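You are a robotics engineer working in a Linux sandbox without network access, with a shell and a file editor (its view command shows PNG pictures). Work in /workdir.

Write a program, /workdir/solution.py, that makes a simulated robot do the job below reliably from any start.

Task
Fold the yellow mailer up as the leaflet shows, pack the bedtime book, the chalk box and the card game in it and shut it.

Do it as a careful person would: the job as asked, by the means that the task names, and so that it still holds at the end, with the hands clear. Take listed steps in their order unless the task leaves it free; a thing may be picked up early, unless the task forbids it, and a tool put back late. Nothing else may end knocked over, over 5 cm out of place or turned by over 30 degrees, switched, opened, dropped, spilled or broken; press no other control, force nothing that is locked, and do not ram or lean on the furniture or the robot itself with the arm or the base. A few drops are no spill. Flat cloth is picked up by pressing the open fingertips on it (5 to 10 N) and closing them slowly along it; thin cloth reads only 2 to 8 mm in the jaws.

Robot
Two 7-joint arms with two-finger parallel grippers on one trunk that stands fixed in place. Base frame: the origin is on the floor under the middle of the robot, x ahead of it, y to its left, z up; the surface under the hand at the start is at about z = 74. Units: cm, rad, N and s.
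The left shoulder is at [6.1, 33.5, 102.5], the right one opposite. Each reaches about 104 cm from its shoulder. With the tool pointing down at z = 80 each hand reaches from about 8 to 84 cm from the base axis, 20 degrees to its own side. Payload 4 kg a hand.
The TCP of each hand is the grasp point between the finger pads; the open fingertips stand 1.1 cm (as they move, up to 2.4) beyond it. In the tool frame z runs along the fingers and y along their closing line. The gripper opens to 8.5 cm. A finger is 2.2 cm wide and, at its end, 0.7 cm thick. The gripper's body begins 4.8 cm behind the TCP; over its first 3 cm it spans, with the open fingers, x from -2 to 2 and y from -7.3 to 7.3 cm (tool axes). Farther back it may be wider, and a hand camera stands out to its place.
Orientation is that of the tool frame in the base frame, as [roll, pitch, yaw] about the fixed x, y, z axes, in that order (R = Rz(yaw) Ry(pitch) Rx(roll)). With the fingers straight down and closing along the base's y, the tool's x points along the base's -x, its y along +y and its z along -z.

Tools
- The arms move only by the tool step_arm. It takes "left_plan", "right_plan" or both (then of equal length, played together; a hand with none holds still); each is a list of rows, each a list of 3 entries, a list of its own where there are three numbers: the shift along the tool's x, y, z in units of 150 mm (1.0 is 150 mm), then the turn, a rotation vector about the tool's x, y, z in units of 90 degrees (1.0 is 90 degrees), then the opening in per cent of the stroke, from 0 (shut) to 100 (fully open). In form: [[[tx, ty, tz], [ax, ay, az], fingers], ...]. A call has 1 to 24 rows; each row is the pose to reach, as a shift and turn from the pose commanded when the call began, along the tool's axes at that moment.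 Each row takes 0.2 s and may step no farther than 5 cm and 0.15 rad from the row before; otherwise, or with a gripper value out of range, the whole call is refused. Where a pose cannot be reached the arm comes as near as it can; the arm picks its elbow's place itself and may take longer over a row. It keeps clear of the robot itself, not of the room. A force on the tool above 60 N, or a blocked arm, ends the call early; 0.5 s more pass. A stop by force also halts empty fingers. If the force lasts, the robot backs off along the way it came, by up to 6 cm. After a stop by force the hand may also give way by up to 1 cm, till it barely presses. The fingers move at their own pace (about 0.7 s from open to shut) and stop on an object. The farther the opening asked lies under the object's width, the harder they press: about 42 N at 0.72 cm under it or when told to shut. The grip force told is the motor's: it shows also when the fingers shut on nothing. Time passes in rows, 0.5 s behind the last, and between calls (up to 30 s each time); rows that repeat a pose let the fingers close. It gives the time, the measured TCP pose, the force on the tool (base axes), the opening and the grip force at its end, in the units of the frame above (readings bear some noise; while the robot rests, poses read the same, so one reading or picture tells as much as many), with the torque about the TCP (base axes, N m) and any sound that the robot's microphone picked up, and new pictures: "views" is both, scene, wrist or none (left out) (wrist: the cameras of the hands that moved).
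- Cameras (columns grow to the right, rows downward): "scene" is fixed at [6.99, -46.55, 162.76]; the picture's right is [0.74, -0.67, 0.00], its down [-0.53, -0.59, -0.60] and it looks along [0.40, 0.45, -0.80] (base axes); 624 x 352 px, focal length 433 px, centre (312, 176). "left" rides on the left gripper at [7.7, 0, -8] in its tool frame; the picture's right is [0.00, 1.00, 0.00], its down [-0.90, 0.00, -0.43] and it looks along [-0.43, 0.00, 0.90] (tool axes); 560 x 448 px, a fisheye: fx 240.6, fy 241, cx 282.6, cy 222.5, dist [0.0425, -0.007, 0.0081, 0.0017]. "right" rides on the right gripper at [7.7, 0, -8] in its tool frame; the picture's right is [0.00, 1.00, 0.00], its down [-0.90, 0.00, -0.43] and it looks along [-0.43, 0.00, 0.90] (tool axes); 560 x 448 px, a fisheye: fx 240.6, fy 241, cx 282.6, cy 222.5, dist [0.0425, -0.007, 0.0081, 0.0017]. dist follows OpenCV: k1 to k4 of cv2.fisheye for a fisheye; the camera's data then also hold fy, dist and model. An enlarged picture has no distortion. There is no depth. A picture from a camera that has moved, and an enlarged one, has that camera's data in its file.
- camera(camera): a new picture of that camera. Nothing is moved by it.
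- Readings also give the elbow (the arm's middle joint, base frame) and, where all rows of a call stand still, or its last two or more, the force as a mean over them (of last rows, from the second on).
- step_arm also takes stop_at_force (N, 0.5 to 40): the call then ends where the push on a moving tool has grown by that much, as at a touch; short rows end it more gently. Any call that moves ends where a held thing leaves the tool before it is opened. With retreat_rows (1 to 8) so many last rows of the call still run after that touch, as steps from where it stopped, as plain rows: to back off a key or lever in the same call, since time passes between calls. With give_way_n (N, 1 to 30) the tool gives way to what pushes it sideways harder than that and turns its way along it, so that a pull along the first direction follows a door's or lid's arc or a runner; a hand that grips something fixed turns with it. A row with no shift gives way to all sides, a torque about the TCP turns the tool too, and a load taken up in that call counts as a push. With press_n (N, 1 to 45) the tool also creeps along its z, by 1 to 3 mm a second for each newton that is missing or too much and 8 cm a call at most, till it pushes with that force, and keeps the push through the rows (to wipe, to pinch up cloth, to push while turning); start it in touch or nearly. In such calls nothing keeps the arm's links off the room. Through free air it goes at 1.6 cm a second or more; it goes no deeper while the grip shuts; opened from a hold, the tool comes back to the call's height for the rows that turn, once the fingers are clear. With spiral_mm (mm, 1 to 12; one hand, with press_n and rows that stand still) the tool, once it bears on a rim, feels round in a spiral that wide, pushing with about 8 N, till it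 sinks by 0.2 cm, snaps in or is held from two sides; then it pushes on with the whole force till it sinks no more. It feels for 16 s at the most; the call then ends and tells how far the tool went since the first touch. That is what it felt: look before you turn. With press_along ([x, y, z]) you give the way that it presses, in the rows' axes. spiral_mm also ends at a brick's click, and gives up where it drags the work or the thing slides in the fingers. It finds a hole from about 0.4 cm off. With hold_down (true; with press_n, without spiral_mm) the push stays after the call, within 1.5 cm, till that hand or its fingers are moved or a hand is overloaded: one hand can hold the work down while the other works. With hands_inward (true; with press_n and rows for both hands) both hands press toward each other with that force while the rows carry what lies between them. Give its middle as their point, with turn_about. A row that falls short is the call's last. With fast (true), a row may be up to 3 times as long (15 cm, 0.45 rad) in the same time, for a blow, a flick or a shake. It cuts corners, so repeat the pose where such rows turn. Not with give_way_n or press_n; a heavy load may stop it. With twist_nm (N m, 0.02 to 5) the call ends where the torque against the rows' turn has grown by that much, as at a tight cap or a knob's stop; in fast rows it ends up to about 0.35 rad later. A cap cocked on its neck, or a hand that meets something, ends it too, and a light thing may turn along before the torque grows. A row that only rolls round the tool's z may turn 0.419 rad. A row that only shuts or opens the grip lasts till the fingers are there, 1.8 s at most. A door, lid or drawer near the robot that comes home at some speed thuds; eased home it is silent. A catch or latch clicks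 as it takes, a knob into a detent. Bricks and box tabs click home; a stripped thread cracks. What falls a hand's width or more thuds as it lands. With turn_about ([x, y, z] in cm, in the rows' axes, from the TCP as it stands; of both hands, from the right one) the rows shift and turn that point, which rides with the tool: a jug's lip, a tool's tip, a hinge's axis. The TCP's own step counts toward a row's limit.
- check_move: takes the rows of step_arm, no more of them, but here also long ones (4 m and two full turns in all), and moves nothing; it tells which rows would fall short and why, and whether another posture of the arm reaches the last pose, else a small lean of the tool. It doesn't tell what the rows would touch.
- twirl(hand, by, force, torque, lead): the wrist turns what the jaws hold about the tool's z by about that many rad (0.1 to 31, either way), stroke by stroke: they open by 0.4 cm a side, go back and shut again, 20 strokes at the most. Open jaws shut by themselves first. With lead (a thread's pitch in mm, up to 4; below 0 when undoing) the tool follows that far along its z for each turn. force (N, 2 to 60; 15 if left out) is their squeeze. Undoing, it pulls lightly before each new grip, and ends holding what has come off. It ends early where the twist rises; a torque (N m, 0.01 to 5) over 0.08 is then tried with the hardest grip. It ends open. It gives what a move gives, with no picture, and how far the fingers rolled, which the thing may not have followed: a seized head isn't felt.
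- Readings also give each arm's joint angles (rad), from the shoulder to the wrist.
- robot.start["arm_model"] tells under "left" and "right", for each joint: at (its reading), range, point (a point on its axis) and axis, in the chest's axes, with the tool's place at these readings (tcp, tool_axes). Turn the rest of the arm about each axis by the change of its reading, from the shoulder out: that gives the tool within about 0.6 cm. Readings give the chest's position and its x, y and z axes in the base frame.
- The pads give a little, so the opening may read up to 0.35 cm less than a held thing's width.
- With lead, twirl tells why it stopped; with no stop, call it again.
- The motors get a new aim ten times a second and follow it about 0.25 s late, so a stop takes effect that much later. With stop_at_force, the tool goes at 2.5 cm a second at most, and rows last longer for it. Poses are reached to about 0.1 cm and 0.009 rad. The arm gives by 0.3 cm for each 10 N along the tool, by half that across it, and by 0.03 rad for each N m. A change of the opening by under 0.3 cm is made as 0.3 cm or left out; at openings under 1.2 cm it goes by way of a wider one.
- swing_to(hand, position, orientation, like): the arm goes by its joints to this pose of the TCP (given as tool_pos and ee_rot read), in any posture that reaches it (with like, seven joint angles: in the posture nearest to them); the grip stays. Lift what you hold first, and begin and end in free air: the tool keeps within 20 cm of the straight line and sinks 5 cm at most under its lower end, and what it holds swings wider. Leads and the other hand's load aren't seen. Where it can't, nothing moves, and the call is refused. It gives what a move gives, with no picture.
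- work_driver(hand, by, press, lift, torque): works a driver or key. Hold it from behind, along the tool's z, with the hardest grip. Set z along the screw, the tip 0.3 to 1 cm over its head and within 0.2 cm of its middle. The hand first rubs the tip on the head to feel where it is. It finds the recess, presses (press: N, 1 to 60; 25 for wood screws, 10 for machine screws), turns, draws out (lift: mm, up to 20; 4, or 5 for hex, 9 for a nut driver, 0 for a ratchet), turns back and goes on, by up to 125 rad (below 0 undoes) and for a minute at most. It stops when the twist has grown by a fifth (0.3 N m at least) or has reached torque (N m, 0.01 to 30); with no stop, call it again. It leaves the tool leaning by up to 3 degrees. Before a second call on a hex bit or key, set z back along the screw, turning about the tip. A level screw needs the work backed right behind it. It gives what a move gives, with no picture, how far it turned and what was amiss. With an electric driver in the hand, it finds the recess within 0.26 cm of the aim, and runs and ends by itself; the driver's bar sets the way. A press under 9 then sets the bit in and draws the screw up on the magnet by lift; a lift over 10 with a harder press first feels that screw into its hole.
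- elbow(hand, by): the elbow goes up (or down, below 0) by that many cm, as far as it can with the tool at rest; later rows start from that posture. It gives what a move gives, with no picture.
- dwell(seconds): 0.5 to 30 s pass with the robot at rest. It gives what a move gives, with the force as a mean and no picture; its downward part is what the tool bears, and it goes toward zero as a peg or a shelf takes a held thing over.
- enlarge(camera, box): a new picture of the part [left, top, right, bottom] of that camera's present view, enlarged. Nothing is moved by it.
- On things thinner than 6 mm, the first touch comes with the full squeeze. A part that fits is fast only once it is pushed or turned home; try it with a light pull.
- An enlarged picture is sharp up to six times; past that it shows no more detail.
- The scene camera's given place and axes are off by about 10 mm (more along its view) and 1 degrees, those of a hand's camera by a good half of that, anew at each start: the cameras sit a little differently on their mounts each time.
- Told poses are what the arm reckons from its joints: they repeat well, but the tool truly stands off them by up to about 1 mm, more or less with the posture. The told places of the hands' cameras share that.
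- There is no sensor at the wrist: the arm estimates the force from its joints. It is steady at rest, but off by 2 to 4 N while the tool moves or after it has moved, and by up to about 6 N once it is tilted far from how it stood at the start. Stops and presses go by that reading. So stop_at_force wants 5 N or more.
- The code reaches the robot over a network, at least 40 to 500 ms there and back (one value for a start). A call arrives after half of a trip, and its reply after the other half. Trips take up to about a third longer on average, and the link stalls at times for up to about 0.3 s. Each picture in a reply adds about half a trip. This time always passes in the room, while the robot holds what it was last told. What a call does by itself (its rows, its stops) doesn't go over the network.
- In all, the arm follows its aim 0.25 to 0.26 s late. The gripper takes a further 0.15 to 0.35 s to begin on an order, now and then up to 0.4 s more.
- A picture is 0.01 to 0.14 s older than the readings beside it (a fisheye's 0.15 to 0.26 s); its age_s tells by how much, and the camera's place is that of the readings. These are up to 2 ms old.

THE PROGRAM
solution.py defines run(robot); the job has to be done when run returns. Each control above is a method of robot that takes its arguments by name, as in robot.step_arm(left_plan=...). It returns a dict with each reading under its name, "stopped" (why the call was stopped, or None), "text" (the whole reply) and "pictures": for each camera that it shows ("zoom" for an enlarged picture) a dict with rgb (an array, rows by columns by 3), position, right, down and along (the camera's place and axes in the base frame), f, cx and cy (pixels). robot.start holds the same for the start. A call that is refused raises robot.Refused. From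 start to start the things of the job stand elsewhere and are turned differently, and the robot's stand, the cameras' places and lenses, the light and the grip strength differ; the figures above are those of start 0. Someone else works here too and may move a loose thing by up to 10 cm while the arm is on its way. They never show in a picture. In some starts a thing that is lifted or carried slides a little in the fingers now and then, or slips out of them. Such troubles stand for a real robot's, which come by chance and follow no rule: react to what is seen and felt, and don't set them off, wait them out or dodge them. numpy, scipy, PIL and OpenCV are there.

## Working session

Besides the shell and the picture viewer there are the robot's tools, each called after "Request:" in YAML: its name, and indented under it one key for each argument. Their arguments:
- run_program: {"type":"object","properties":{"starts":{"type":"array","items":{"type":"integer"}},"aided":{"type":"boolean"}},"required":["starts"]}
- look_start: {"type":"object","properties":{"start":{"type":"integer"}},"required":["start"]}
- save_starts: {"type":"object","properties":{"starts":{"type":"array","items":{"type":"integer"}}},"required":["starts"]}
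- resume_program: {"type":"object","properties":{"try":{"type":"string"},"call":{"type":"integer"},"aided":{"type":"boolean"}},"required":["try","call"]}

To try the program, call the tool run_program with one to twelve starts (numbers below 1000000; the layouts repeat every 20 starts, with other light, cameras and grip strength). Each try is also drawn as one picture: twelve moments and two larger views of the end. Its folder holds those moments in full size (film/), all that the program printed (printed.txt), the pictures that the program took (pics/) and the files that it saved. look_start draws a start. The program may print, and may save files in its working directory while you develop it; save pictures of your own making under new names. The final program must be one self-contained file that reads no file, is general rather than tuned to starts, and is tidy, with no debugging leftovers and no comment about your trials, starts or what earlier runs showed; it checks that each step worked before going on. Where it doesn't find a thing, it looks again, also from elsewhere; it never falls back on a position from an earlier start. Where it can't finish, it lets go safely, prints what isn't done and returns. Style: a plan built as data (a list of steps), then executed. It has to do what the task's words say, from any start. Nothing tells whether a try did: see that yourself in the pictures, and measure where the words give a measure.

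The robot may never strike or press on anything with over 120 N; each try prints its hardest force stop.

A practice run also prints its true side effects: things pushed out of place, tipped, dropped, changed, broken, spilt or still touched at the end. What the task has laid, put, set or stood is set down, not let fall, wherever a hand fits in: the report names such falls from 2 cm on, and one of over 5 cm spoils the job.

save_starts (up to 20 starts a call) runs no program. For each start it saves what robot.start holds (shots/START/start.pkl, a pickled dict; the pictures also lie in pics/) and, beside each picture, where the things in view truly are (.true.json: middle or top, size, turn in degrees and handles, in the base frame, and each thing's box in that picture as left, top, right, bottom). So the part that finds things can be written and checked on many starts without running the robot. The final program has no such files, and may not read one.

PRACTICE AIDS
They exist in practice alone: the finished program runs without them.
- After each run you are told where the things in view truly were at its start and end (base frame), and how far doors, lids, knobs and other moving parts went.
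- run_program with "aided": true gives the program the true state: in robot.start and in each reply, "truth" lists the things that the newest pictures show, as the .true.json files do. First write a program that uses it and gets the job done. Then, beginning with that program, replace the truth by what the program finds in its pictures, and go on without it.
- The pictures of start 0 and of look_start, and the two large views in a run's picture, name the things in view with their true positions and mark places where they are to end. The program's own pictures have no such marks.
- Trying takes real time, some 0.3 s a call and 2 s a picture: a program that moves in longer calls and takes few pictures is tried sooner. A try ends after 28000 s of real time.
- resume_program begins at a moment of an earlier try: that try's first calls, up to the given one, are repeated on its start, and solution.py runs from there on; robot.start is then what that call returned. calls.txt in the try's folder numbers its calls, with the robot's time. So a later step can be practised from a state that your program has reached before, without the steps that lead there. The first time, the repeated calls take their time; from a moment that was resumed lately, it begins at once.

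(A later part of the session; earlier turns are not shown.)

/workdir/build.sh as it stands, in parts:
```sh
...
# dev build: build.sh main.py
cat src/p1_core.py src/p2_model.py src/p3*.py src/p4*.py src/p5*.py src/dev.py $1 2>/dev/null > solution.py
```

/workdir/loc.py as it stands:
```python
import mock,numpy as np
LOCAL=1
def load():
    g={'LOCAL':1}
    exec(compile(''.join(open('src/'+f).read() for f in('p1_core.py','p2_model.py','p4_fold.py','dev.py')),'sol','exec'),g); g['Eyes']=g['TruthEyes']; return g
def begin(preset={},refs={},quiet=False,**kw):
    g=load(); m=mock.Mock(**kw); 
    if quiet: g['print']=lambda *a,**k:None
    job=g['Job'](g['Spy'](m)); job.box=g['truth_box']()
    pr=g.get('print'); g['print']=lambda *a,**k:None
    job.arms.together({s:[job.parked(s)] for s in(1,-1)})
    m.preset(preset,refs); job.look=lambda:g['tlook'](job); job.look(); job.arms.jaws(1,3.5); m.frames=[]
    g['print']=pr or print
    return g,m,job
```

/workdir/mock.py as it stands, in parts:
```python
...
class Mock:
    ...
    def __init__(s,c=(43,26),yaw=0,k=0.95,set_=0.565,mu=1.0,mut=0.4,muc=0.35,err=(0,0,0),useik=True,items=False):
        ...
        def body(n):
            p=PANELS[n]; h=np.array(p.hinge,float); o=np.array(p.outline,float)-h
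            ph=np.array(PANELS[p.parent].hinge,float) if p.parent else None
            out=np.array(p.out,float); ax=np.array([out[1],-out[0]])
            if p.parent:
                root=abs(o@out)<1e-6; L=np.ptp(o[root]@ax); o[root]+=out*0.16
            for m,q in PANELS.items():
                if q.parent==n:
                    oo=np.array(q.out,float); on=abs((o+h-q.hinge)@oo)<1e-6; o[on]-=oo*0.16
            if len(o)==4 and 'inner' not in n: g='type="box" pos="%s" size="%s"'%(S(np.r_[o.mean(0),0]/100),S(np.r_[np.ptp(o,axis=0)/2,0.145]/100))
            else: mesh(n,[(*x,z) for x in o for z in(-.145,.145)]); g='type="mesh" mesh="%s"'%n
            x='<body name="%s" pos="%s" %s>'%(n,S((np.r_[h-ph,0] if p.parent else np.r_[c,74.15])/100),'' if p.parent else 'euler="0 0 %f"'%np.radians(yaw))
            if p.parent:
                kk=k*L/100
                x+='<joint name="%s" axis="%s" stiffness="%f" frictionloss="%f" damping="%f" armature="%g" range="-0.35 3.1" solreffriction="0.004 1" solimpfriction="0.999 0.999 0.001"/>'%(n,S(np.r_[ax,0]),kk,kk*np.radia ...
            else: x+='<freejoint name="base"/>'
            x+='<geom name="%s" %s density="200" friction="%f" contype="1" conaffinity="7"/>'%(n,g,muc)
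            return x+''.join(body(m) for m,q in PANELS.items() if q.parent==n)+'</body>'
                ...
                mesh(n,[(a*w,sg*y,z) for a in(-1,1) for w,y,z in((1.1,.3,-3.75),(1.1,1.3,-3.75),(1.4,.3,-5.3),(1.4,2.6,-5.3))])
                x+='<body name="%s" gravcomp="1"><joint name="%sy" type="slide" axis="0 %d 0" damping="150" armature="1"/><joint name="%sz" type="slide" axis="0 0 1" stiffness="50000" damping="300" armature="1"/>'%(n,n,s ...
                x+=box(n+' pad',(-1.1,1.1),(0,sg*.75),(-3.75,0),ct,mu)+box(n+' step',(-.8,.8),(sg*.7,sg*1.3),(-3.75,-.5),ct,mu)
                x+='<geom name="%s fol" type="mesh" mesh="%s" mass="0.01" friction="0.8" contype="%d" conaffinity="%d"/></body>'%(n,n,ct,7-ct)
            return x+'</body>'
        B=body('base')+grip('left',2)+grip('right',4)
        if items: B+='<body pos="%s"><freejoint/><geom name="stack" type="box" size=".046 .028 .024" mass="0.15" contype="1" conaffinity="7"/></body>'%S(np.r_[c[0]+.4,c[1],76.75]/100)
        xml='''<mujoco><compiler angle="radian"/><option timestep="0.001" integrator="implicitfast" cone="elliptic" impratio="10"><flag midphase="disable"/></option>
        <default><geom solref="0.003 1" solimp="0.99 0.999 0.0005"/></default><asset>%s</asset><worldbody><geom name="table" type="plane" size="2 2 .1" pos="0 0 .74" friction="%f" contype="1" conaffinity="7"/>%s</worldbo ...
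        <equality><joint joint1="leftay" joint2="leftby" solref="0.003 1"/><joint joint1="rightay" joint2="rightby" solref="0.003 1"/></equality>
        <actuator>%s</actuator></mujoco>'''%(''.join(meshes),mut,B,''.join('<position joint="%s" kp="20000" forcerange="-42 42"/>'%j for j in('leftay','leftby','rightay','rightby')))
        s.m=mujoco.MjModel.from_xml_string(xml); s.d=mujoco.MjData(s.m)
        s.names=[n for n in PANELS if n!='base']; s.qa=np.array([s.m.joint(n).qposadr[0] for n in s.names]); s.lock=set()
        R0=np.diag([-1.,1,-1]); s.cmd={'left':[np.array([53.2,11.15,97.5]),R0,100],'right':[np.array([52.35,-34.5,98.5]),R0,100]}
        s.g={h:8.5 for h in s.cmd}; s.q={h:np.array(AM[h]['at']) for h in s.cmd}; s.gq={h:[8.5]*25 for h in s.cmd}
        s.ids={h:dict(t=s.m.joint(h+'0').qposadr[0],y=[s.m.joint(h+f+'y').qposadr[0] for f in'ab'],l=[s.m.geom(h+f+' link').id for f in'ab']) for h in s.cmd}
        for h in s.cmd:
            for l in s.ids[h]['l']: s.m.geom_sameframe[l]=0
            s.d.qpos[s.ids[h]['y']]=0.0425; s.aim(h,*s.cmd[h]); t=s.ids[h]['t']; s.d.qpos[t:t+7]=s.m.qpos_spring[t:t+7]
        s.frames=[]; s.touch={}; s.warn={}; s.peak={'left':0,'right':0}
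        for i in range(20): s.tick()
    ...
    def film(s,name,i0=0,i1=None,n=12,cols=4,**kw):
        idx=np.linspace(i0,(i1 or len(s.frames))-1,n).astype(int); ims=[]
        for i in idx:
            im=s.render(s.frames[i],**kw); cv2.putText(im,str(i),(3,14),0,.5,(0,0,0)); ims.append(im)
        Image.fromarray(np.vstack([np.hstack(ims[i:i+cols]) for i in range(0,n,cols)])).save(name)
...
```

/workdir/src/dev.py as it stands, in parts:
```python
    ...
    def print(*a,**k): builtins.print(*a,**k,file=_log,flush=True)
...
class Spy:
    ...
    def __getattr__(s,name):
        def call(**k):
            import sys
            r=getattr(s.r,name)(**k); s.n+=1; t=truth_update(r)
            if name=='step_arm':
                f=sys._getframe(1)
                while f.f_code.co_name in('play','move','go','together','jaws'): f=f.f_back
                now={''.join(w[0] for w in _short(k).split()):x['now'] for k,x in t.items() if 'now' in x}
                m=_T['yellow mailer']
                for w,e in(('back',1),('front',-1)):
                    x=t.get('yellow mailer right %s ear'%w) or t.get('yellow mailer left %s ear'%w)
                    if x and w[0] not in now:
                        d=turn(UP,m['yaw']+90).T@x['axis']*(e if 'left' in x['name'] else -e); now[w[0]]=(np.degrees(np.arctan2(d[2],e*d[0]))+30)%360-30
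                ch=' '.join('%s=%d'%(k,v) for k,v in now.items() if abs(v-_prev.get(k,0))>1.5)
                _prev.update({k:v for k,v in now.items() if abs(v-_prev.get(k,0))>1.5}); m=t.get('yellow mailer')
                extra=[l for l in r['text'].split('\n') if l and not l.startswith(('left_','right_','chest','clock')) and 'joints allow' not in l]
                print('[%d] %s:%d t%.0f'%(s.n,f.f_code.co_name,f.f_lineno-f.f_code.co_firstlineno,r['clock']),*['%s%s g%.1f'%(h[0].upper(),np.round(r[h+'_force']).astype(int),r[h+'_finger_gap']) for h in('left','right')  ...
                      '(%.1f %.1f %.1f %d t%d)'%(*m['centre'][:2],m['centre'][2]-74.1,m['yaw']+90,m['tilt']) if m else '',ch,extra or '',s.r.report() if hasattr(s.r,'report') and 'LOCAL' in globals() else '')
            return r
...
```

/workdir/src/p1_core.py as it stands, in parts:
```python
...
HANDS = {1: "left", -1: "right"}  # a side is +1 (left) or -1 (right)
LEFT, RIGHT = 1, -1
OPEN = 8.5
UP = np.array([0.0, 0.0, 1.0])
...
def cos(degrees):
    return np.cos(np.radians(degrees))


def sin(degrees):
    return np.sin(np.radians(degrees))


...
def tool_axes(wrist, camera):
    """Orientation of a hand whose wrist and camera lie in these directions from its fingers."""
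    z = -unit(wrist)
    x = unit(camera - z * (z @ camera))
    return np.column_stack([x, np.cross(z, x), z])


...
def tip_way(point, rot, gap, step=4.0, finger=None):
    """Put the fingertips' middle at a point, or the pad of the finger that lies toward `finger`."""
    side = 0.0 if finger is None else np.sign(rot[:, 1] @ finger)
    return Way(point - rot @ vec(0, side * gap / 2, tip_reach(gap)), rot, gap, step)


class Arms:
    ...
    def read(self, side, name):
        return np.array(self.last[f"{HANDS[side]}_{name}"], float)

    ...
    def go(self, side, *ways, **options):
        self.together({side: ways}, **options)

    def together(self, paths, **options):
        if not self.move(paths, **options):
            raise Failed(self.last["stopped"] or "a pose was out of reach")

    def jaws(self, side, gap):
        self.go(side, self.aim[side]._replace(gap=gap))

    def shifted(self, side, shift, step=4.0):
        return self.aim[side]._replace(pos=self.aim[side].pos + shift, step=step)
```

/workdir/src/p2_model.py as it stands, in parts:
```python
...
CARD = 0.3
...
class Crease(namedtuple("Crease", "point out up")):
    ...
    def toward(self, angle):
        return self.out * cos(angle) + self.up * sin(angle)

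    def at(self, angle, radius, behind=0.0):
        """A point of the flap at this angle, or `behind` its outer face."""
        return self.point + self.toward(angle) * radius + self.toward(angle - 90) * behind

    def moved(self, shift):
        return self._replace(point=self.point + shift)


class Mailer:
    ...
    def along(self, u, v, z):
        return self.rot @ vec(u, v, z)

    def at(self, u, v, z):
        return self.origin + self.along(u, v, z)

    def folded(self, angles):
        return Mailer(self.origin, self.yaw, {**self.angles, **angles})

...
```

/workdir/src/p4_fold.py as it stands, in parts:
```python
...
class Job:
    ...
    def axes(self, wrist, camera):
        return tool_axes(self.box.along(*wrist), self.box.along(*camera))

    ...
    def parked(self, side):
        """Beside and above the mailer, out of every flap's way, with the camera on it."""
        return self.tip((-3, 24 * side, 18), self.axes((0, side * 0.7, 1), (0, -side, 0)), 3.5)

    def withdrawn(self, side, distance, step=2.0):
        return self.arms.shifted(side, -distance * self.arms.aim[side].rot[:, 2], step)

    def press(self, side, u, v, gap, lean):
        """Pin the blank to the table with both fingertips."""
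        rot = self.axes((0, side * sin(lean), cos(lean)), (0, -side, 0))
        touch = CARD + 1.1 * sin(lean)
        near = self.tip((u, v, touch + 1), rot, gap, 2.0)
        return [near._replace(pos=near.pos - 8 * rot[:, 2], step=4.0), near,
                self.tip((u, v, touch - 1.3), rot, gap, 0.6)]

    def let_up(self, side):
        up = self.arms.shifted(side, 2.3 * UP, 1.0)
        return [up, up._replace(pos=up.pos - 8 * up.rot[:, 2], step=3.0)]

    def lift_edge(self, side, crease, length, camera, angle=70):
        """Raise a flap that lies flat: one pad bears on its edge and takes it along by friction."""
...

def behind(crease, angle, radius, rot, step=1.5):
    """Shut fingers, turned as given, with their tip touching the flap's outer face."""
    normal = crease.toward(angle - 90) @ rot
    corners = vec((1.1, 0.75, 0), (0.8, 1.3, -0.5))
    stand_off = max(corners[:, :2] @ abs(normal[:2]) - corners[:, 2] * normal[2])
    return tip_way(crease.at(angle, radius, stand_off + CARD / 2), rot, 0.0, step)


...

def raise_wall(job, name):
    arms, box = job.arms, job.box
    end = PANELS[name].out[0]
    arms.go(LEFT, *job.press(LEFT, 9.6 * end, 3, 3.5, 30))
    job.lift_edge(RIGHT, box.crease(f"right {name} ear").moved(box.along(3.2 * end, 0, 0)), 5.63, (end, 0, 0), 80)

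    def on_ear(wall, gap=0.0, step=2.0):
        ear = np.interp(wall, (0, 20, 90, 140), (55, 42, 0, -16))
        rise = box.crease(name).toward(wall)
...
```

View /workdir/runs/013_start1/film.png

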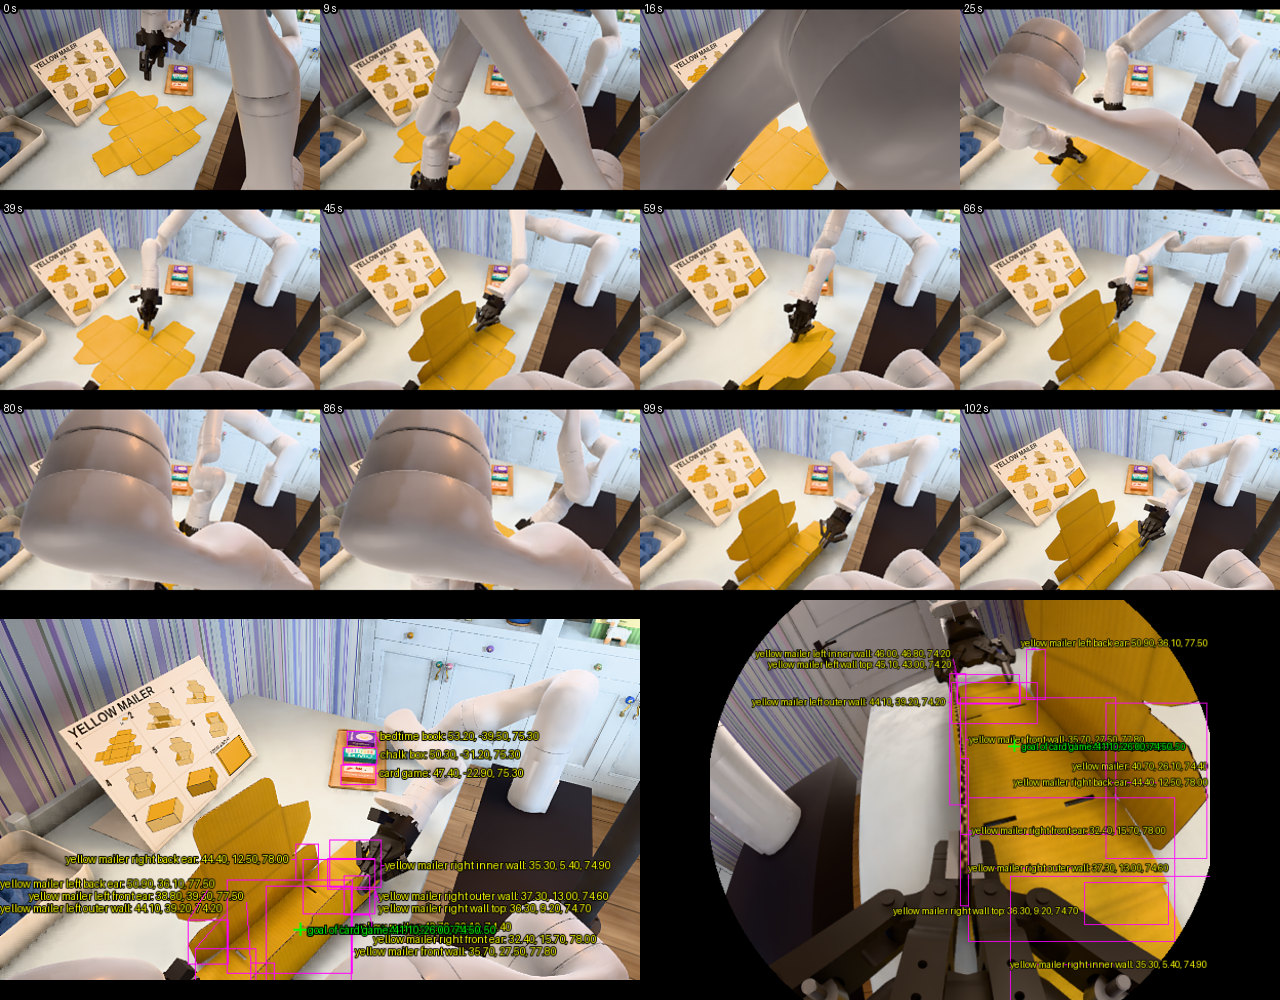

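```bash
cd /workdir && python3 - <<'E'
s=open('src/p4_fold.py').read()
i=s.index('def raise_wall')
s=s[:i]+'''def raise_front(job):
    arms, box = job.arms, job.box
    crease = box.crease("front").moved(box.along(0, -3.5, 0))
    arms.go(LEFT, *job.press(LEFT, 6, 3, 5.0, 45))
    job.lift_edge(RIGHT, crease, 7.25, (0, 1, 0), 75)
    rot = tool_axes(crease.toward(82), box.along(0, 1, 0))

    def pushing(angle):
        touch = crease.at(angle, 7.25) - 1.8 * crease.toward(max(angle, 82))
        return tip_way(touch + crease.toward(-8) * np.interp(angle, (110, 150), (1.3, 0.9)), rot, 0.0, 1.5)

    arms.go(RIGHT, arms.shifted(RIGHT, box.along(-0.5, 0, 5)), arms.shifted(RIGHT, box.along(-4, 0, 5)))
    arms.jaws(RIGHT, 0)
    arms.go(RIGHT, *[pushing(a) for a in np.linspace(22, 155, 14)])
    arms.go(RIGHT, *[pushing(a) for a in np.linspace(145, 65, 9)])
    arms.go(RIGHT, job.withdrawn(RIGHT, 8))
    arms.together({LEFT: job.let_up(LEFT) + [job.parked(LEFT)], RIGHT: [job.parked(RIGHT)]})


def raise_back(job):
    arms, box = job.arms, job.box
    arms.go(LEFT, *job.press(LEFT, 9.6, 3, 3.5, 30))
    job.lift_edge(RIGHT, box.crease("right back ear").moved(box.along(3.2, 0, 0)), 5.63, (1, 0, 0), 80)

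    def on_ear(wall, gap=0.0, step=2.0):
        ear = np.interp(wall, (0, 20, 90, 140), (55, 42, 0, -16))
        rise = box.crease("back").toward(wall)
        crease = box.folded({"back": wall}).crease("right back ear").moved(3.3 * rise)
        return tip_way(crease.at(ear, 3.0), tool_axes(crease.toward(ear) + 0.38 * rise, rise), gap, step)

    arms.go(RIGHT, on_ear(0, 3.5, 1.0))
    arms.jaws(RIGHT, 0)
    arms.go(LEFT, *job.let_up(LEFT), *job.press(LEFT, 0, 17.5, OPEN, 50))
    arms.go(RIGHT, *[on_ear(a) for a in range(7, 141, 7)])
    arms.go(RIGHT, *[on_ear(a) for a in range(133, 69, -7)])
    arms.jaws(RIGHT, 3.5)
    arms.go(RIGHT, job.withdrawn(RIGHT, 7))
    arms.together({LEFT: job.let_up(LEFT) + [job.parked(LEFT)], RIGHT: [job.parked(RIGHT)]})


def fold_ears(job, side):
    arms, box = job.arms, job.box
    arms.together({-side: job.press(-side, 0, -17.5 * side, OPEN, 50), side: [job.parked(side)._replace(gap=0)]})
    for wall in ("back", "front"):
        rise = box.crease(wall).toward(box.angles[wall])
        crease = box.crease(f"{HANDS[side]} {wall} ear").moved(2.0 * rise)

        def pushing(angle, step=1.5):
            wrist = crease.toward(np.interp(angle, (20, 100), (0, 22))) + 0.7 * rise
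            return behind(crease, angle, 4.0, tool_axes(wrist, rise), step)

        first = pushing(-25, 2.5)
        arms.go(side, first._replace(pos=first.pos - 8 * first.rot[:, 2], step=4.0), first)
        arms.go(side, *[pushing(a) for a in np.linspace(-10, 175, 16)])
        arms.go(side, *[pushing(a) for a in np.linspace(160, 60, 8)])
        arms.go(side, job.withdrawn(side, 9, 3.0))
    arms.together({-side: job.let_up(-side) + [job.parked(-side)], side: [job.parked(side)]})
'''
open('src/p4_fold.py','w').write(s)
s=open('mock.py').read().replace('range="-0.35 3.1"','range="-0.6 3.1"').replace("s.lock=set()","s.lock=set(); s.m.joint('front').range[1]=s.m.joint('back').range[1]=2.53")
s=s.replace("</worldbody>\n","</worldbody><contact><exclude body1=\"base\" body2=\"base\"/></contact>\n") if 0 else s
open('mock.py','w').write(s)
s=open('src/dev.py').read().replace("'%s%s g%.1f'%(h[0].upper(),np.round(r[h+'_force']).astype(int),r[h+'_finger_gap'])","'%s%s g%.1f e%d'%(h[0].upper(),np.round(r[h+'_force']).astype(int),r[h+'_finger_gap'],r[h+'_elbow'][2])"); open('src/dev.py','w').write(s)
E
cat > t1.py <<'E'
from loc import *
g,m,job=begin()
try:
    g['raise_front'](job); job.look(); g['raise_back'](job); job.look(); i0=len(m.frames)
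    g['fold_ears'](job,-1); job.look(); i1=len(m.frames); g['fold_ears'](job,1)
except g['Failed'] as e: print('FAIL',e)
job.look()
m.film('pics/m.png',n=12,i0=i0+25,i1=i1-15,az=225,el=35,dist=65)
E
python3 t1.py | sed 's/[LR][ab] pad\/[LR] \(top\|inner\|outer\)=[0-9]* //g'
```

```text
[6] raise_front:3 t7 L[ 0  0 30] g5.0 e123 (43.0 26.0 0.0 0 t0)   #16 La pad/base=8 Lb pad/back=8 
[7] lift_edge:7 t11 R[-8  0  6] g3.5 e126 (43.0 26.0 0.0 0 t0)   #34 La pad/base=8 Lb pad/back=8 Rb pad/table=5 Rb pad/front=4 
[8] lift_edge:9 t14 R[0 0 0] g3.5 e127 (43.0 26.0 0.0 0 t0) f=22  #53 Rb pad/table=0 La pad/base=8 Rb pad/front=7 Lb pad/back=8 Ra pad/front=1 
[9] raise_front:11 t15 R[0 0 0] g3.5 e130 (43.0 26.0 0.0 0 t0)   #58 La pad/base=8 Lb pad/back=8 
[10] raise_front:12 t17 R[0 0 0] g0.0 e130 (43.0 26.0 0.0 0 t0)   #61 La pad/base=8 Lb pad/back=8 
[11] raise_front:13 t20 R[-5  0 12] g-0.0 e124 (43.0 26.0 0.0 0 t0) f=150 lfe=-16 rfe=-16  #80 La pad/base=8 Lb pad/back=8 Ra step/front=4 base/L front ear=9 base/R front ear=9 L outer/L front ear=9 R outer/R front ear=9 Ra pad/front=7 
[12] raise_front:14 t23 R[0 0 0] g0.0 e128 (43.0 26.0 0.0 0 t0) f=76 lfe=-9 rfe=-9  #91 La pad/base=8 Ra pad/front=3 L outer/L front ear=1 R outer/R front ear=1 Lb pad/back=8 Ra step/front=2 
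[13] raise_front:15 t24 R[0 0 0] g0.0 e131 (43.0 26.0 0.0 0 t0)   #97 La pad/base=8 Lb pad/back=8 
[14] raise_front:16 t27 L[0 0 0] g3.5 e136 R[0 0 0] g3.5 e139 (43.0 26.0 0.0 0 t0)   #111 La pad/base=3 Lb pad/back=3 
LOOK (43.0 26.0 0.1) f=76 lfe=-9 rfe=-9
[18] raise_back:2 t30 L[ 0  0 30] g3.5 e127 (43.0 26.0 0.0 0 t0)   #127 La pad/back=8 Lb pad/back=8 
[19] lift_edge:7 t34 R[ 0 -8  6] g3.5 e124 (43.0 26.0 0.0 0 t0)   #150 La pad/back=8 Lb pad/back=8 Ra pad/table=5 Ra pad/R back ear=4 
[20] lift_edge:9 t38 R[0 0 0] g3.5 e125 (43.0 26.0 0.0 0 t0) rbe=29  #168 La pad/back=8 Lb pad/back=8 Ra pad/R back ear=7 
[21] raise_back:11 t39 R[ 0 -1  0] g3.5 e118 (43.0 26.0 0.0 0 t0) rbe=38  #175 La pad/back=8 Lb pad/back=8 Ra pad/R back ear=2 
[22] raise_back:12 t40 R[ 0 -1  1] g0.3 e118 (43.0 26.0 0.0 0 t0) rbe=55  #178 La pad/back=8 Lb pad/back=8 Ra pad/R back ear=7 Rb pad/R back ear=7 
[23] raise_back:13 t45 L[ 0  0 30] g8.5 e120 (43.0 26.0 0.0 0 t0)   #199 La pad/back=3 Lb pad/back=3 Ra pad/R back ear=17 Rb pad/R back ear=16 
[24] raise_back:14 t50 R[ 0  1 -1] g0.3 e101 (43.0 26.0 0.1 0 t0) b=84 l=-9 lt=-2 li=2 rbe=4  #225 Ra pad/R back ear=18 Rb pad/R back ear=20 
[25] raise_back:14 t52 R[-1  2 -1] g0.3 e104 (43.0 26.0 0.1 0 t0) b=140 l=0 lbe=-8 lo=-2 rbe=-16  #236 Ra pad/R back ear=15 Rb pad/R back ear=20 base/L back ear=8 L outer/L back ear=8 
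[26] raise_back:15 t55 R[ 0  1 -1] g0.3 e102 (43.0 26.0 0.1 0 t0) b=70 l=-4 rbe=12  #251 Ra pad/R back ear=11 Rb pad/R back ear=12 
[27] raise_back:16 t56 R[0 0 0] g3.5 e102 (43.0 26.0 0.1 0 t0) b=63 rbe=15  #254 
[28] raise_back:17 t57 R[0 0 0] g3.5 e106 (43.0 26.0 0.1 0 t0)   #260 
[29] raise_back:18 t60 L[0 0 0] g3.5 e135 R[0 0 0] g3.5 e139 (43.0 26.0 0.1 0 t0) f=74  #272 
LOOK (43.0 26.0 0.1) f=74 b=62 l=-4 lfe=-8 lbe=-8 li=2 rfe=-8 rbe=15
[33] fold_ears:2 t63 L[ 0  0 31] g8.5 e119 R[0 0 0] g0.0 e139 (43.0 26.0 0.1 0 t0) b=61  #286 
[34] fold_ears:12 t65 R[  6 -16  17] g-0.0 e110 (43.0 26.0 0.1 0 t0)   #298 Ra pad/table=22 
[35] fold_ears:13 t69 R[ 0 -3  2] g-0.0 e119 (43.0 26.0 0.0 0 t0) b=47 lbe=-4 lo=0 rbe=160  #316 Rb step/R back ear=1 Rb pad/R back ear=2 Ra pad/R back ear=4 Ra step/R back ear=3 
[36] fold_ears:14 t71 R[0 0 0] g0.0 e117 (43.0 26.0 0.0 0 t0) rbe=83  #326 Ra pad/R back ear=2 Rb pad/R back ear=1 
[37] fold_ears:15 t72 R[0 0 0] g-0.0 e123 (43.0 26.0 0.0 0 t0) lfe=-7 rfe=-7  #331 
[38] fold_ears:12 t74 R[0 0 0] g-0.0 e103 (43.0 26.0 0.0 0 t0)   #343 {'right j4': np.float64(2.45)}
[39] fold_ears:13 t78 R[ 1 -3  1] g-0.0 e117 (43.0 26.1 0.0 0 t0) f=61 rfe=162  #361 Ra step/R front ear=1 Ra pad/R front ear=2 Rb pad/R front ear=4 Rb step/R front ear=5 
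[40] fold_ears:14 t80 R[0 0 0] g0.0 e114 (43.0 26.1 0.0 0 t0) rfe=83  #371 Rb pad/R front ear=2 Ra pad/R front ear=0 
[41] fold_ears:15 t81 R[0 0 0] g-0.0 e120 (43.0 26.1 0.0 0 t0)   #376 
[42] fold_ears:16 t83 L[0 0 0] g3.5 e135 R[0 0 0] g3.5 e140 (43.0 26.1 0.0 0 t0)   #388 
LOOK (43.0 26.1 0.1) f=61 b=48 l=-4 lfe=-7 lbe=-3 lt=-2 li=2 rfe=83 rbe=82
[46] fold_ears:2 t86 L[0 0 0] g0.0 e135 R[ 0  0 31] g8.5 e113 (43.0 26.1 0.0 0 t0)   #402 
[47] fold_ears:12 t88 L[16 32 41] g-0.1 e101 (43.0 26.1 0.0 0 t0)   #414 Lb pad/table=41 Lb link/table=9 {'left j6': np.float64(1.96), 'left UNREACHED': np.float64(3.0), 'left j4': np.float64(0.52)}
[48] fold_ears:13 t92 L[-2  3  0] g-0.0 e119 (43.4 25.9 0.0 -1 t0) b=39 lbe=159 lw=-10 rt=-2 ri=2  #432 La step/L back ear=2 L cam/L wing=10 La pad/L back ear=3 Lb pad/L back ear=7 
[49] fold_ears:14 t94 L[0 0 0] g0.0 e114 (43.4 25.9 0.0 -1 t0) b=43 lbe=82  #442 Lb pad/L back ear=2 La pad/L back ear=0 
[50] fold_ears:15 t95 L[0 0 0] g-0.0 e113 (43.3 25.9 0.0 0 t0)   #447 
[51] fold_ears:12 t98 L[-6 18 19] g-0.0 e109 (43.3 25.9 0.0 0 t0) b=45 rbe=81  #462 La pad/table=20 
[52] fold_ears:13 t102 L[2 4 2] g-0.0 e115 (43.2 25.9 0.0 0 t0) f=51 lfe=167  #480 La pad/table=32 Lb step/L front ear=1 Lb pad/L front ear=2 La pad/L front ear=5 La step/L front ear=4 
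[53] fold_ears:14 t104 L[0 0 0] g0.0 e112 (43.2 25.9 0.0 0 t0) f=56 lfe=86  #490 La pad/L front ear=3 Lb pad/L front ear=0 
[54] fold_ears:15 t105 L[0 0 0] g0.0 e115 (43.2 25.9 0.0 0 t0)   #495 
[55] fold_ears:16 t107 L[0 0 0] g3.5 e131 R[0 0 0] g3.5 e140 (43.2 25.9 0.0 0 t0)   #507 
LOOK (43.2 25.9 -0.6) f=56 b=46 l=-5 lfe=86 lbe=81 lw=-10 lt=-2 li=2 rfe=82 rbe=81 rt=-2 ri=2
```

```bash
cd /workdir && python3 - <<'E'
s=open('src/p4_fold.py').read()
i=s.index('def raise_back')
s=s[:i]+'''def on_ear(box, side, wall, ear, steep, gap=0.0, step=2.0):
    """The jaws round a back ear: from its far edge, or (steep) from its top edge."""
    rise = box.crease("back").toward(wall)
    crease = box.folded({"back": wall}).crease(f"{HANDS[side]} back ear")
    if steep:
        rot = tool_axes(0.42 * crease.toward(ear) + rise, crease.toward(ear))
        return tip_way(crease.at(ear, 3.0) + 3.9 * rise, rot, gap, step)
    return tip_way(crease.at(ear, 3.0) + 3.3 * rise, tool_axes(crease.toward(ear) + 0.38 * rise, rise), gap, step)


def raise_back(job):
    arms, box = job.arms, job.box
    arms.go(LEFT, *job.press(LEFT, 9.6, 3, 3.5, 30))
    job.lift_edge(RIGHT, box.crease("right back ear").moved(box.along(3.2, 0, 0)), 5.63, (1, 0, 0), 80)
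    arms.go(RIGHT, on_ear(box, RIGHT, 0, 55, False, 3.5, 1.0))
    arms.jaws(RIGHT, 0)
    arms.go(LEFT, *job.let_up(LEFT), *job.press(LEFT, 0, 17.5, OPEN, 50))
    over = [(wall, np.interp(wall, (0, 20, 90, 140), (55, 42, 0, -16))) for wall in range(7, 141, 7)]
    back = [(wall, np.interp(wall, (56, 90, 140), (20, 0, -16))) for wall in range(133, 55, -7)]
    ear_in = [(56, ear) for ear in (35, 50, 65, 80, 95, 105, 90, 75, 60)]
    arms.go(RIGHT, *[on_ear(box, RIGHT, wall, ear, False) for wall, ear in over + back + ear_in])
    arms.jaws(RIGHT, 3.5)
    arms.go(RIGHT, job.withdrawn(RIGHT, 7))
    arms.together({LEFT: job.let_up(LEFT) + [job.parked(LEFT)], RIGHT: [job.parked(RIGHT)]})


def hold_back(job, side):
    arms, box = job.arms, job.box
    wall, ear = box.angles["back"], box.angles[f"{HANDS[side]} back ear"]
    around = on_ear(box, side, wall, 0.5 * ear + 35, True, 4.5, 1.5)
    arms.go(side, backed_off(around, 8), around)
    arms.jaws(side, 0)
    upright = on_ear(box, side, 90, 72, True)
    arms.go(side, on_ear(box, side, (wall + 90) / 2, 72, True), upright, upright._replace(pos=upright.pos - 0.8 * UP, step=0.4))
    job.box = box.folded({"back": 90})


def fold_ears(job, side):
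    arms, box = job.arms, job.box
    crease = box.crease(f"{HANDS[side]} back ear").moved(3.0 * UP)

    def pushing(angle, step=1.5):
        wrist = crease.toward(np.interp(angle, (20, 100), (0, 24))) + np.interp(angle, (20, 100), (0.6, 0.75)) * UP
        return behind(crease, angle, 4.0, tool_axes(wrist, UP), step)

    first = pushing(-25, 2.5)
    arms.go(side, backed_off(first, 8), first)
    arms.go(side, *[pushing(a) for a in np.linspace(-10, 175, 16)])
    arms.go(side, *[pushing(a) for a in np.linspace(160, 60, 8)])
    arms.go(side, job.withdrawn(side, 9, 3.0))

    crease = box.folded({"front": 90}).crease(f"{HANDS[side]} front ear").moved(4.2 * UP)
    rot = job.axes((0, 0.3 * side, 1), (0, -side, 0))

    def hook(out, up, gap=6.0, step=1.5):
        return tip_way(crease.point + out * crease.out + up * crease.up, rot, gap, step, crease.up)

    first = hook(3.5, -5.5, step=2.5)
    arms.go(side, backed_off(first, 7), first)
    arms.go(side, hook(3.5, -1), hook(2.5, 1), hook(0, 2), hook(-2.2, 1.9), hook(-4, 1.5))
    arms.go(side, *[hook(-4.3, np.interp(gap, (0.8, 5), (0.65, 1.5)), gap) for gap in (5, 4, 3, 2, 1.4, 0.8)])
    arms.jaws(side, 0.8)
    arms.jaws(side, 5)
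    arms.go(side, hook(-2.2, 2.6, 5), hook(0, 2.6, 5), hook(2.5, 2, 5))
    arms.go(side, job.withdrawn(side, 7))
'''
s=s.replace('def behind(','''def backed_off(way, distance):
    return way._replace(pos=way.pos - distance * way.rot[:, 2], step=4.0)


def behind(''')
open('src/p4_fold.py','w').write(s)
E
cat > t1.py <<'E'
from loc import *
g,m,job=begin({'front':75,'left front ear':-8,'right front ear':-8})
try:
    g['raise_back'](job); job.look(); i0=len(m.frames)
    g['hold_back'](job,-1); g['fold_ears'](job,1)
except g['Failed'] as e: print('FAIL',e)
job.look()
m.film('pics/m.png',n=12,i0=i0+15,az=150,el=30,dist=65)
E
python3 t1.py | sed 's/[LR][ab] pad\/[LR] \(top\|inner\|outer\)=[0-9]* //g; s/R[ab] pad\/R back ear=[0-9]* //g' | tail -n +7
```

```text
[12] raise_back:10 t27 R[ 0  1 -1] g0.3 e100 (43.0 26.0 0.0 0 t0) b=84 l=-9 lt=-2 li=2 rbe=4  #114 
[13] raise_back:10 t32 R[0 1 0] g0.3 e106 (43.0 26.0 0.1 0 t0) f=73 b=59 l=-4 lbe=-8 rbe=18  #140 base/L back ear=9 L outer/L back ear=8 
[14] raise_back:10 t37 R[ 0  0 -1] g0.3 e125 (43.0 26.0 0.1 0 t0) b=56 lbe=-6 rbe=60  #161 
[15] raise_back:11 t38 R[0 0 0] g3.5 e125 (43.0 26.0 0.1 0 t0) rbe=51  #164 
[16] raise_back:12 t39 R[0 0 0] g3.5 e131 (43.0 26.0 0.1 0 t0)   #170 
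[17] raise_back:13 t41 L[0 0 0] g3.5 e136 R[0 0 0] g3.5 e140 (43.0 26.0 0.1 0 t0)   #182 
LOOK (43.0 26.0 0.0) f=73 b=55 l=-4 lfe=-7 lbe=-6 lt=-2 li=2 rfe=-7 rbe=51
[21] hold_back:4 t46 R[0 0 0] g4.5 e118 (43.0 26.0 0.0 0 t0)   #205  
[22] hold_back:5 t47 R[ 1 -2  4] g0.3 e118 (43.0 26.1 0.1 0 t0) rbe=60  #208 
[23] hold_back:7 t49 R[-1 -3 16] g0.3 e130 (43.2 26.1 0.0 -1 t0) b=90 lfe=-6 rfe=-6 rbe=70  #218 
[24] fold_ears:9 t51 L[0 0 0] g-0.0 e116 (43.4 26.1 0.1 -2 t0) b=92  #229 
[25] fold_ears:10 t55 L[-1  3  0] g-0.0 e121 (43.6 26.1 0.1 -2 t0) f=71 lbe=160  #247 R outer/R back ear=8 La step/L back ear=2 La pad/L back ear=2 Lb pad/L back ear=5 
[26] fold_ears:11 t57 L[0 0 0] g0.0 e120 (43.6 26.1 0.1 -2 t0) lbe=97  #257 Lb pad/L back ear=2 R outer/R back ear=5 La pad/L back ear=1 base/L back ear=3 
[27] fold_ears:12 t58 L[0 0 0] g0.0 e123 (43.6 26.1 0.1 -2 t0) l=-2 lbe=91  #262 base/L back ear=3 R outer/R back ear=2 
[28] fold_ears:21 t60 L[0 0 0] g6.0 e138 (43.5 26.1 0.1 -2 t0) lbe=83  #273 R outer/R back ear=4 
[29] fold_ears:22 t62 L[-20  29   2] g5.9 e138 (43.3 23.4 0.1 6 t0) f=92 lfe=95 rbe=82  #286 R outer/R back ear=14 Lb step/L front ear=3 L outer/L back ear=11 Lb pad/L front ear=32 base/L front ear=12 
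[30] fold_ears:23 t64 L[-18  24  -3] g0.8 e138 (42.9 23.1 0.1 9 t0) lfe=100 rbe=85  #294 base/L front ear=13 Lb pad/L front ear=32 L outer/L back ear=6 R outer/R back ear=15 La pad/L front ear=8 
[31] fold_ears:24 t65 L[-18  22   2] g0.8 e138 (42.9 23.1 0.1 9 t0)   #297 base/L front ear=10 La pad/L front ear=9 Lb pad/L front ear=23 L outer/L back ear=6 R outer/R back ear=9 
[32] fold_ears:25 t66 L[-20  29   3] g4.9 e138 (43.9 23.3 0.3 4 t1)   #300 base/L front ear=14 Lb pad/L front ear=27 L outer/L back ear=2 R outer/R back ear=18 
[33] fold_ears:26 t67 L[0 0 0] g5.0 e137 (42.0 25.0 0.1 8 t0) f=74 lfe=57 rbe=80  #308 R outer/R back ear=13 Lb pad/L front ear=1 L outer/L back ear=4 
[34] fold_ears:27 t69 L[0 0 0] g5.0 e140 (42.0 25.0 0.1 8 t0)   #314 L outer/L back ear=3 R outer/R back ear=3 
LOOK (42.0 25.0 8.4) f=74 b=92 lfe=57 lbe=83 rfe=-6 rbe=80
```

```bash
cd /workdir && python3 - <<'E'
s=open('src/p4_fold.py').read()
i=s.index('    def hook(')
s=s[:i]+'''    def hook(angle, gap=7.0, step=1.5):
        middle = crease.at(angle, 3.8, 1.1 * abs(sin(angle)) + 0.65 * abs(cos(angle)) + CARD / 2)
        return tip_way(middle - 0.65 * crease.up, rot, gap, step, crease.up)

    first = hook(-10)
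    first = first._replace(pos=first.pos - 3.5 * crease.up, step=2.5)
    arms.go(side, backed_off(first, 7), first)
    arms.go(side, *[hook(a) for a in np.linspace(-10, 160, 12)])
    arms.go(side, *[tip_way(crease.at(180, 3.4) + 0.15 * crease.up - max(0, gap - 3) / 2 * crease.up, rot, gap) for gap in (6, 5, 4, 3, 2, 1)])
    arms.jaws(side, 0.8)
    arms.jaws(side, 7)
    arms.go(side, *[hook(a) for a in np.linspace(120, 60, 5)])
    arms.go(side, job.withdrawn(side, 7))


def roll_side(job, side):
    arms, box = job.arms, job.box
    hand = HANDS[side]
    job.lift_edge(side, box.crease(f"{hand} top").moved(box.along(3.1, 0.35 * side, 0)), 7.5, (-1, 0, 0), 80)
    root = box.crease(f"{hand} outer").moved(box.along(-0.5, 0, 0))

    def pushing(outer, inner, lean, gap, radius=3.8, step=1.5):
        touch = root.at(outer, 7.29) + 0.7 * root.toward((outer + inner) / 2) + radius * root.toward(inner)
        rot = job.axes((-0.27, side * sin(lean), cos(lean)), (-1, 0, 0))
        return tip_way(touch + CARD / 2 * root.toward(inner - 90), rot, gap, step, -root.out)

    arms.go(side, arms.shifted(side, 5 * UP))
    first = pushing(0, 10, 35, 0, 9.5, 2.5)
    arms.go(side, first._replace(pos=first.pos + 5 * UP))
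    arms.jaws(side, 0)
    arms.go(side, first, pushing(0, 15, 35, 0, 4.8), pushing(0, 40, 35, 0, 4.3))
    arms.go(side, *[pushing(a, a + np.interp(a, (0, 90), (50, 70)), np.interp(a, (0, 90), (35, 0)), 0) for a in range(0, 91, 10)])
'''
s=s.replace("upright = on_ear(box, side, 90, 72, True)","upright = on_ear(box, side, 91, 72, True)").replace("0.8 * UP, step=0.4","1.0 * UP, step=0.4")
open('src/p4_fold.py','w').write(s)
E
cat > t1.py <<'E'
from loc import *
g,m,job=begin({'front':73,'left front ear':-8,'right front ear':-8,'back':55,'right back ear':51,'left back ear':-6},{'front':66,'back':61})
try:
    g['hold_back'](job,-1); job.look(); g['fold_ears'](job,1); job.look(); i0=len(m.frames); g['roll_side'](job,1)
except g['Failed'] as e: print('FAIL',e)
job.look()
m.film('pics/m.png',n=12,i0=i0+15,az=165,el=20,dist=75,at=[0,8,7])
E
python3 t1.py | sed 's/R[ab] pad\/R back ear=[0-9]* //g; s/R outer.R back ear=[0-9]* //'
```

```text
[6] hold_back:4 t9 R[0 0 0] g4.5 e116 (43.0 26.0 0.0 0 t0)   #23  
[7] hold_back:5 t10 R[ 1 -1  1] g0.3 e115 (43.0 26.1 0.1 0 t0) rbe=60  #26 
[8] hold_back:7 t12 R[-2 -1 19] g0.3 e128 (43.1 26.1 0.1 -1 t0) b=92 rbe=71  #37 
LOOK (43.1 26.1 -1.1) f=72 b=92 lfe=-8 lbe=-5 rfe=-8 rbe=71
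[12] fold_ears:9 t14 L[0 0 0] g-0.0 e117 (43.1 26.1 0.1 -1 t0)   #48 
[13] fold_ears:10 t18 L[-1  3  0] g-0.0 e123 (43.5 26.1 0.1 -2 t0) lbe=162 rbe=69  #66 La step/L back ear=1 La pad/L back ear=10 L outer/L back ear=14 base/L back ear=7 Lb pad/L back ear=4 Lb step/L back ear=5 
[14] fold_ears:11 t20 L[0 0 0] g0.0 e121 (43.6 26.1 0.1 -3 t0) lbe=112  #76 Lb pad/L back ear=2 La pad/L back ear=1 base/L back ear=2 
[15] fold_ears:12 t21 L[0 0 0] g-0.0 e123 (43.6 26.2 0.1 -3 t0)   #81 base/L back ear=2 
[16] fold_ears:23 t23 L[0 0 0] g7.0 e139 (43.5 26.2 0.1 -2 t0) lbe=110  #92 base/L back ear=2 
[17] fold_ears:24 t26 L[0 2 1] g7.0 e138 (43.0 25.8 0.0 0 t0) f=76 lfe=142 lbe=87 rbe=73  #108 base/L back ear=6 Lb step/L front ear=2 Lb pad/L front ear=5 
[18] fold_ears:25 t28 L[-3  2  3] g1.0 e138 (42.9 25.7 0.0 1 t0) f=92 lfe=170  #116 base/L back ear=4 Lb pad/L front ear=3 La pad/front=5 
[19] fold_ears:26 t28 L[-3  2  2] g0.8 e138 (42.9 25.7 0.0 1 t0) lfe=173  #119 base/L back ear=4 La pad/front=6 Lb pad/L front ear=1 
[20] fold_ears:27 t30 L[0 0 0] g7.0 e138 (42.8 25.7 0.0 1 t0) f=73 lfe=89  #122 base/L back ear=3 
[21] fold_ears:28 t31 L[1 0 0] g7.0 e137 (42.8 25.7 0.0 1 t0) f=68 lfe=46  #130 base/L back ear=3 Lb pad/L front ear=1 
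[22] fold_ears:29 t32 L[0 0 0] g7.0 e140 (42.8 25.7 0.0 1 t0) f=65 lfe=70  #136 base/L back ear=3 
LOOK (42.8 25.7 1.5) f=65 b=92 lfe=70 lbe=87 rfe=-7 rbe=74
[26] lift_edge:7 t37 L[0 8 6] g3.5 e125 (42.8 25.7 0.1 1 t0)   #158 base/L back ear=3 La pad/table=5 La pad/L inner=3 {'left j7': np.float64(2.97)}
[27] lift_edge:9 t41 L[0 0 0] g3.5 e123 (42.8 25.5 0.0 1 t0) lt=3 li=19  #178 base/L back ear=3 La pad/L inner=5 L outer/L back ear=0 Lb pad/L inner=0 
[28] roll_side:11 t42 L[0 0 0] g3.5 e125 (42.8 25.6 0.0 1 t0)   #182 L outer/L back ear=0 
[29] roll_side:13 t43 L[0 0 0] g0.0 e103 (42.8 25.6 0.0 1 t0)   #188 L outer/L back ear=0 {'left j7': np.float64(2.96)}
[30] roll_side:14 t43 L[0 0 0] g0.0 e103 (42.8 25.6 0.0 1 t0)   #191 L outer/L back ear=0 {'left j7': np.float64(2.96)}
[31] roll_side:15 t45 L[0 1 1] g-0.0 e101 (42.7 25.6 0.0 1 t0) lo=5 lt=16 li=31  #201 L outer/L back ear=0 Lb step/L inner=6 Lb fol/L inner=1 {'left j7': np.float64(2.95)}
[32] roll_side:16 t50 L[0 2 1] g-0.0 e132 (42.7 25.6 0.0 2 t0) l=-5 lfe=93 lbe=90 lw=-4 lo=89 lt=32 li=44 rfe=-6 rbe=75  #222 L outer/L back ear=3 base/L back ear=4 Lb step/L inner=2 L outer/L front ear=0 Lb pad/L inner=3 L wing/L inner=6 L top/L front ear=1 
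LOOK (42.7 25.6 2.3) f=65 b=91 l=-5 lfe=93 lbe=90 lw=-4 lo=89 lt=32 li=44 rfe=-6 rbe=75
```

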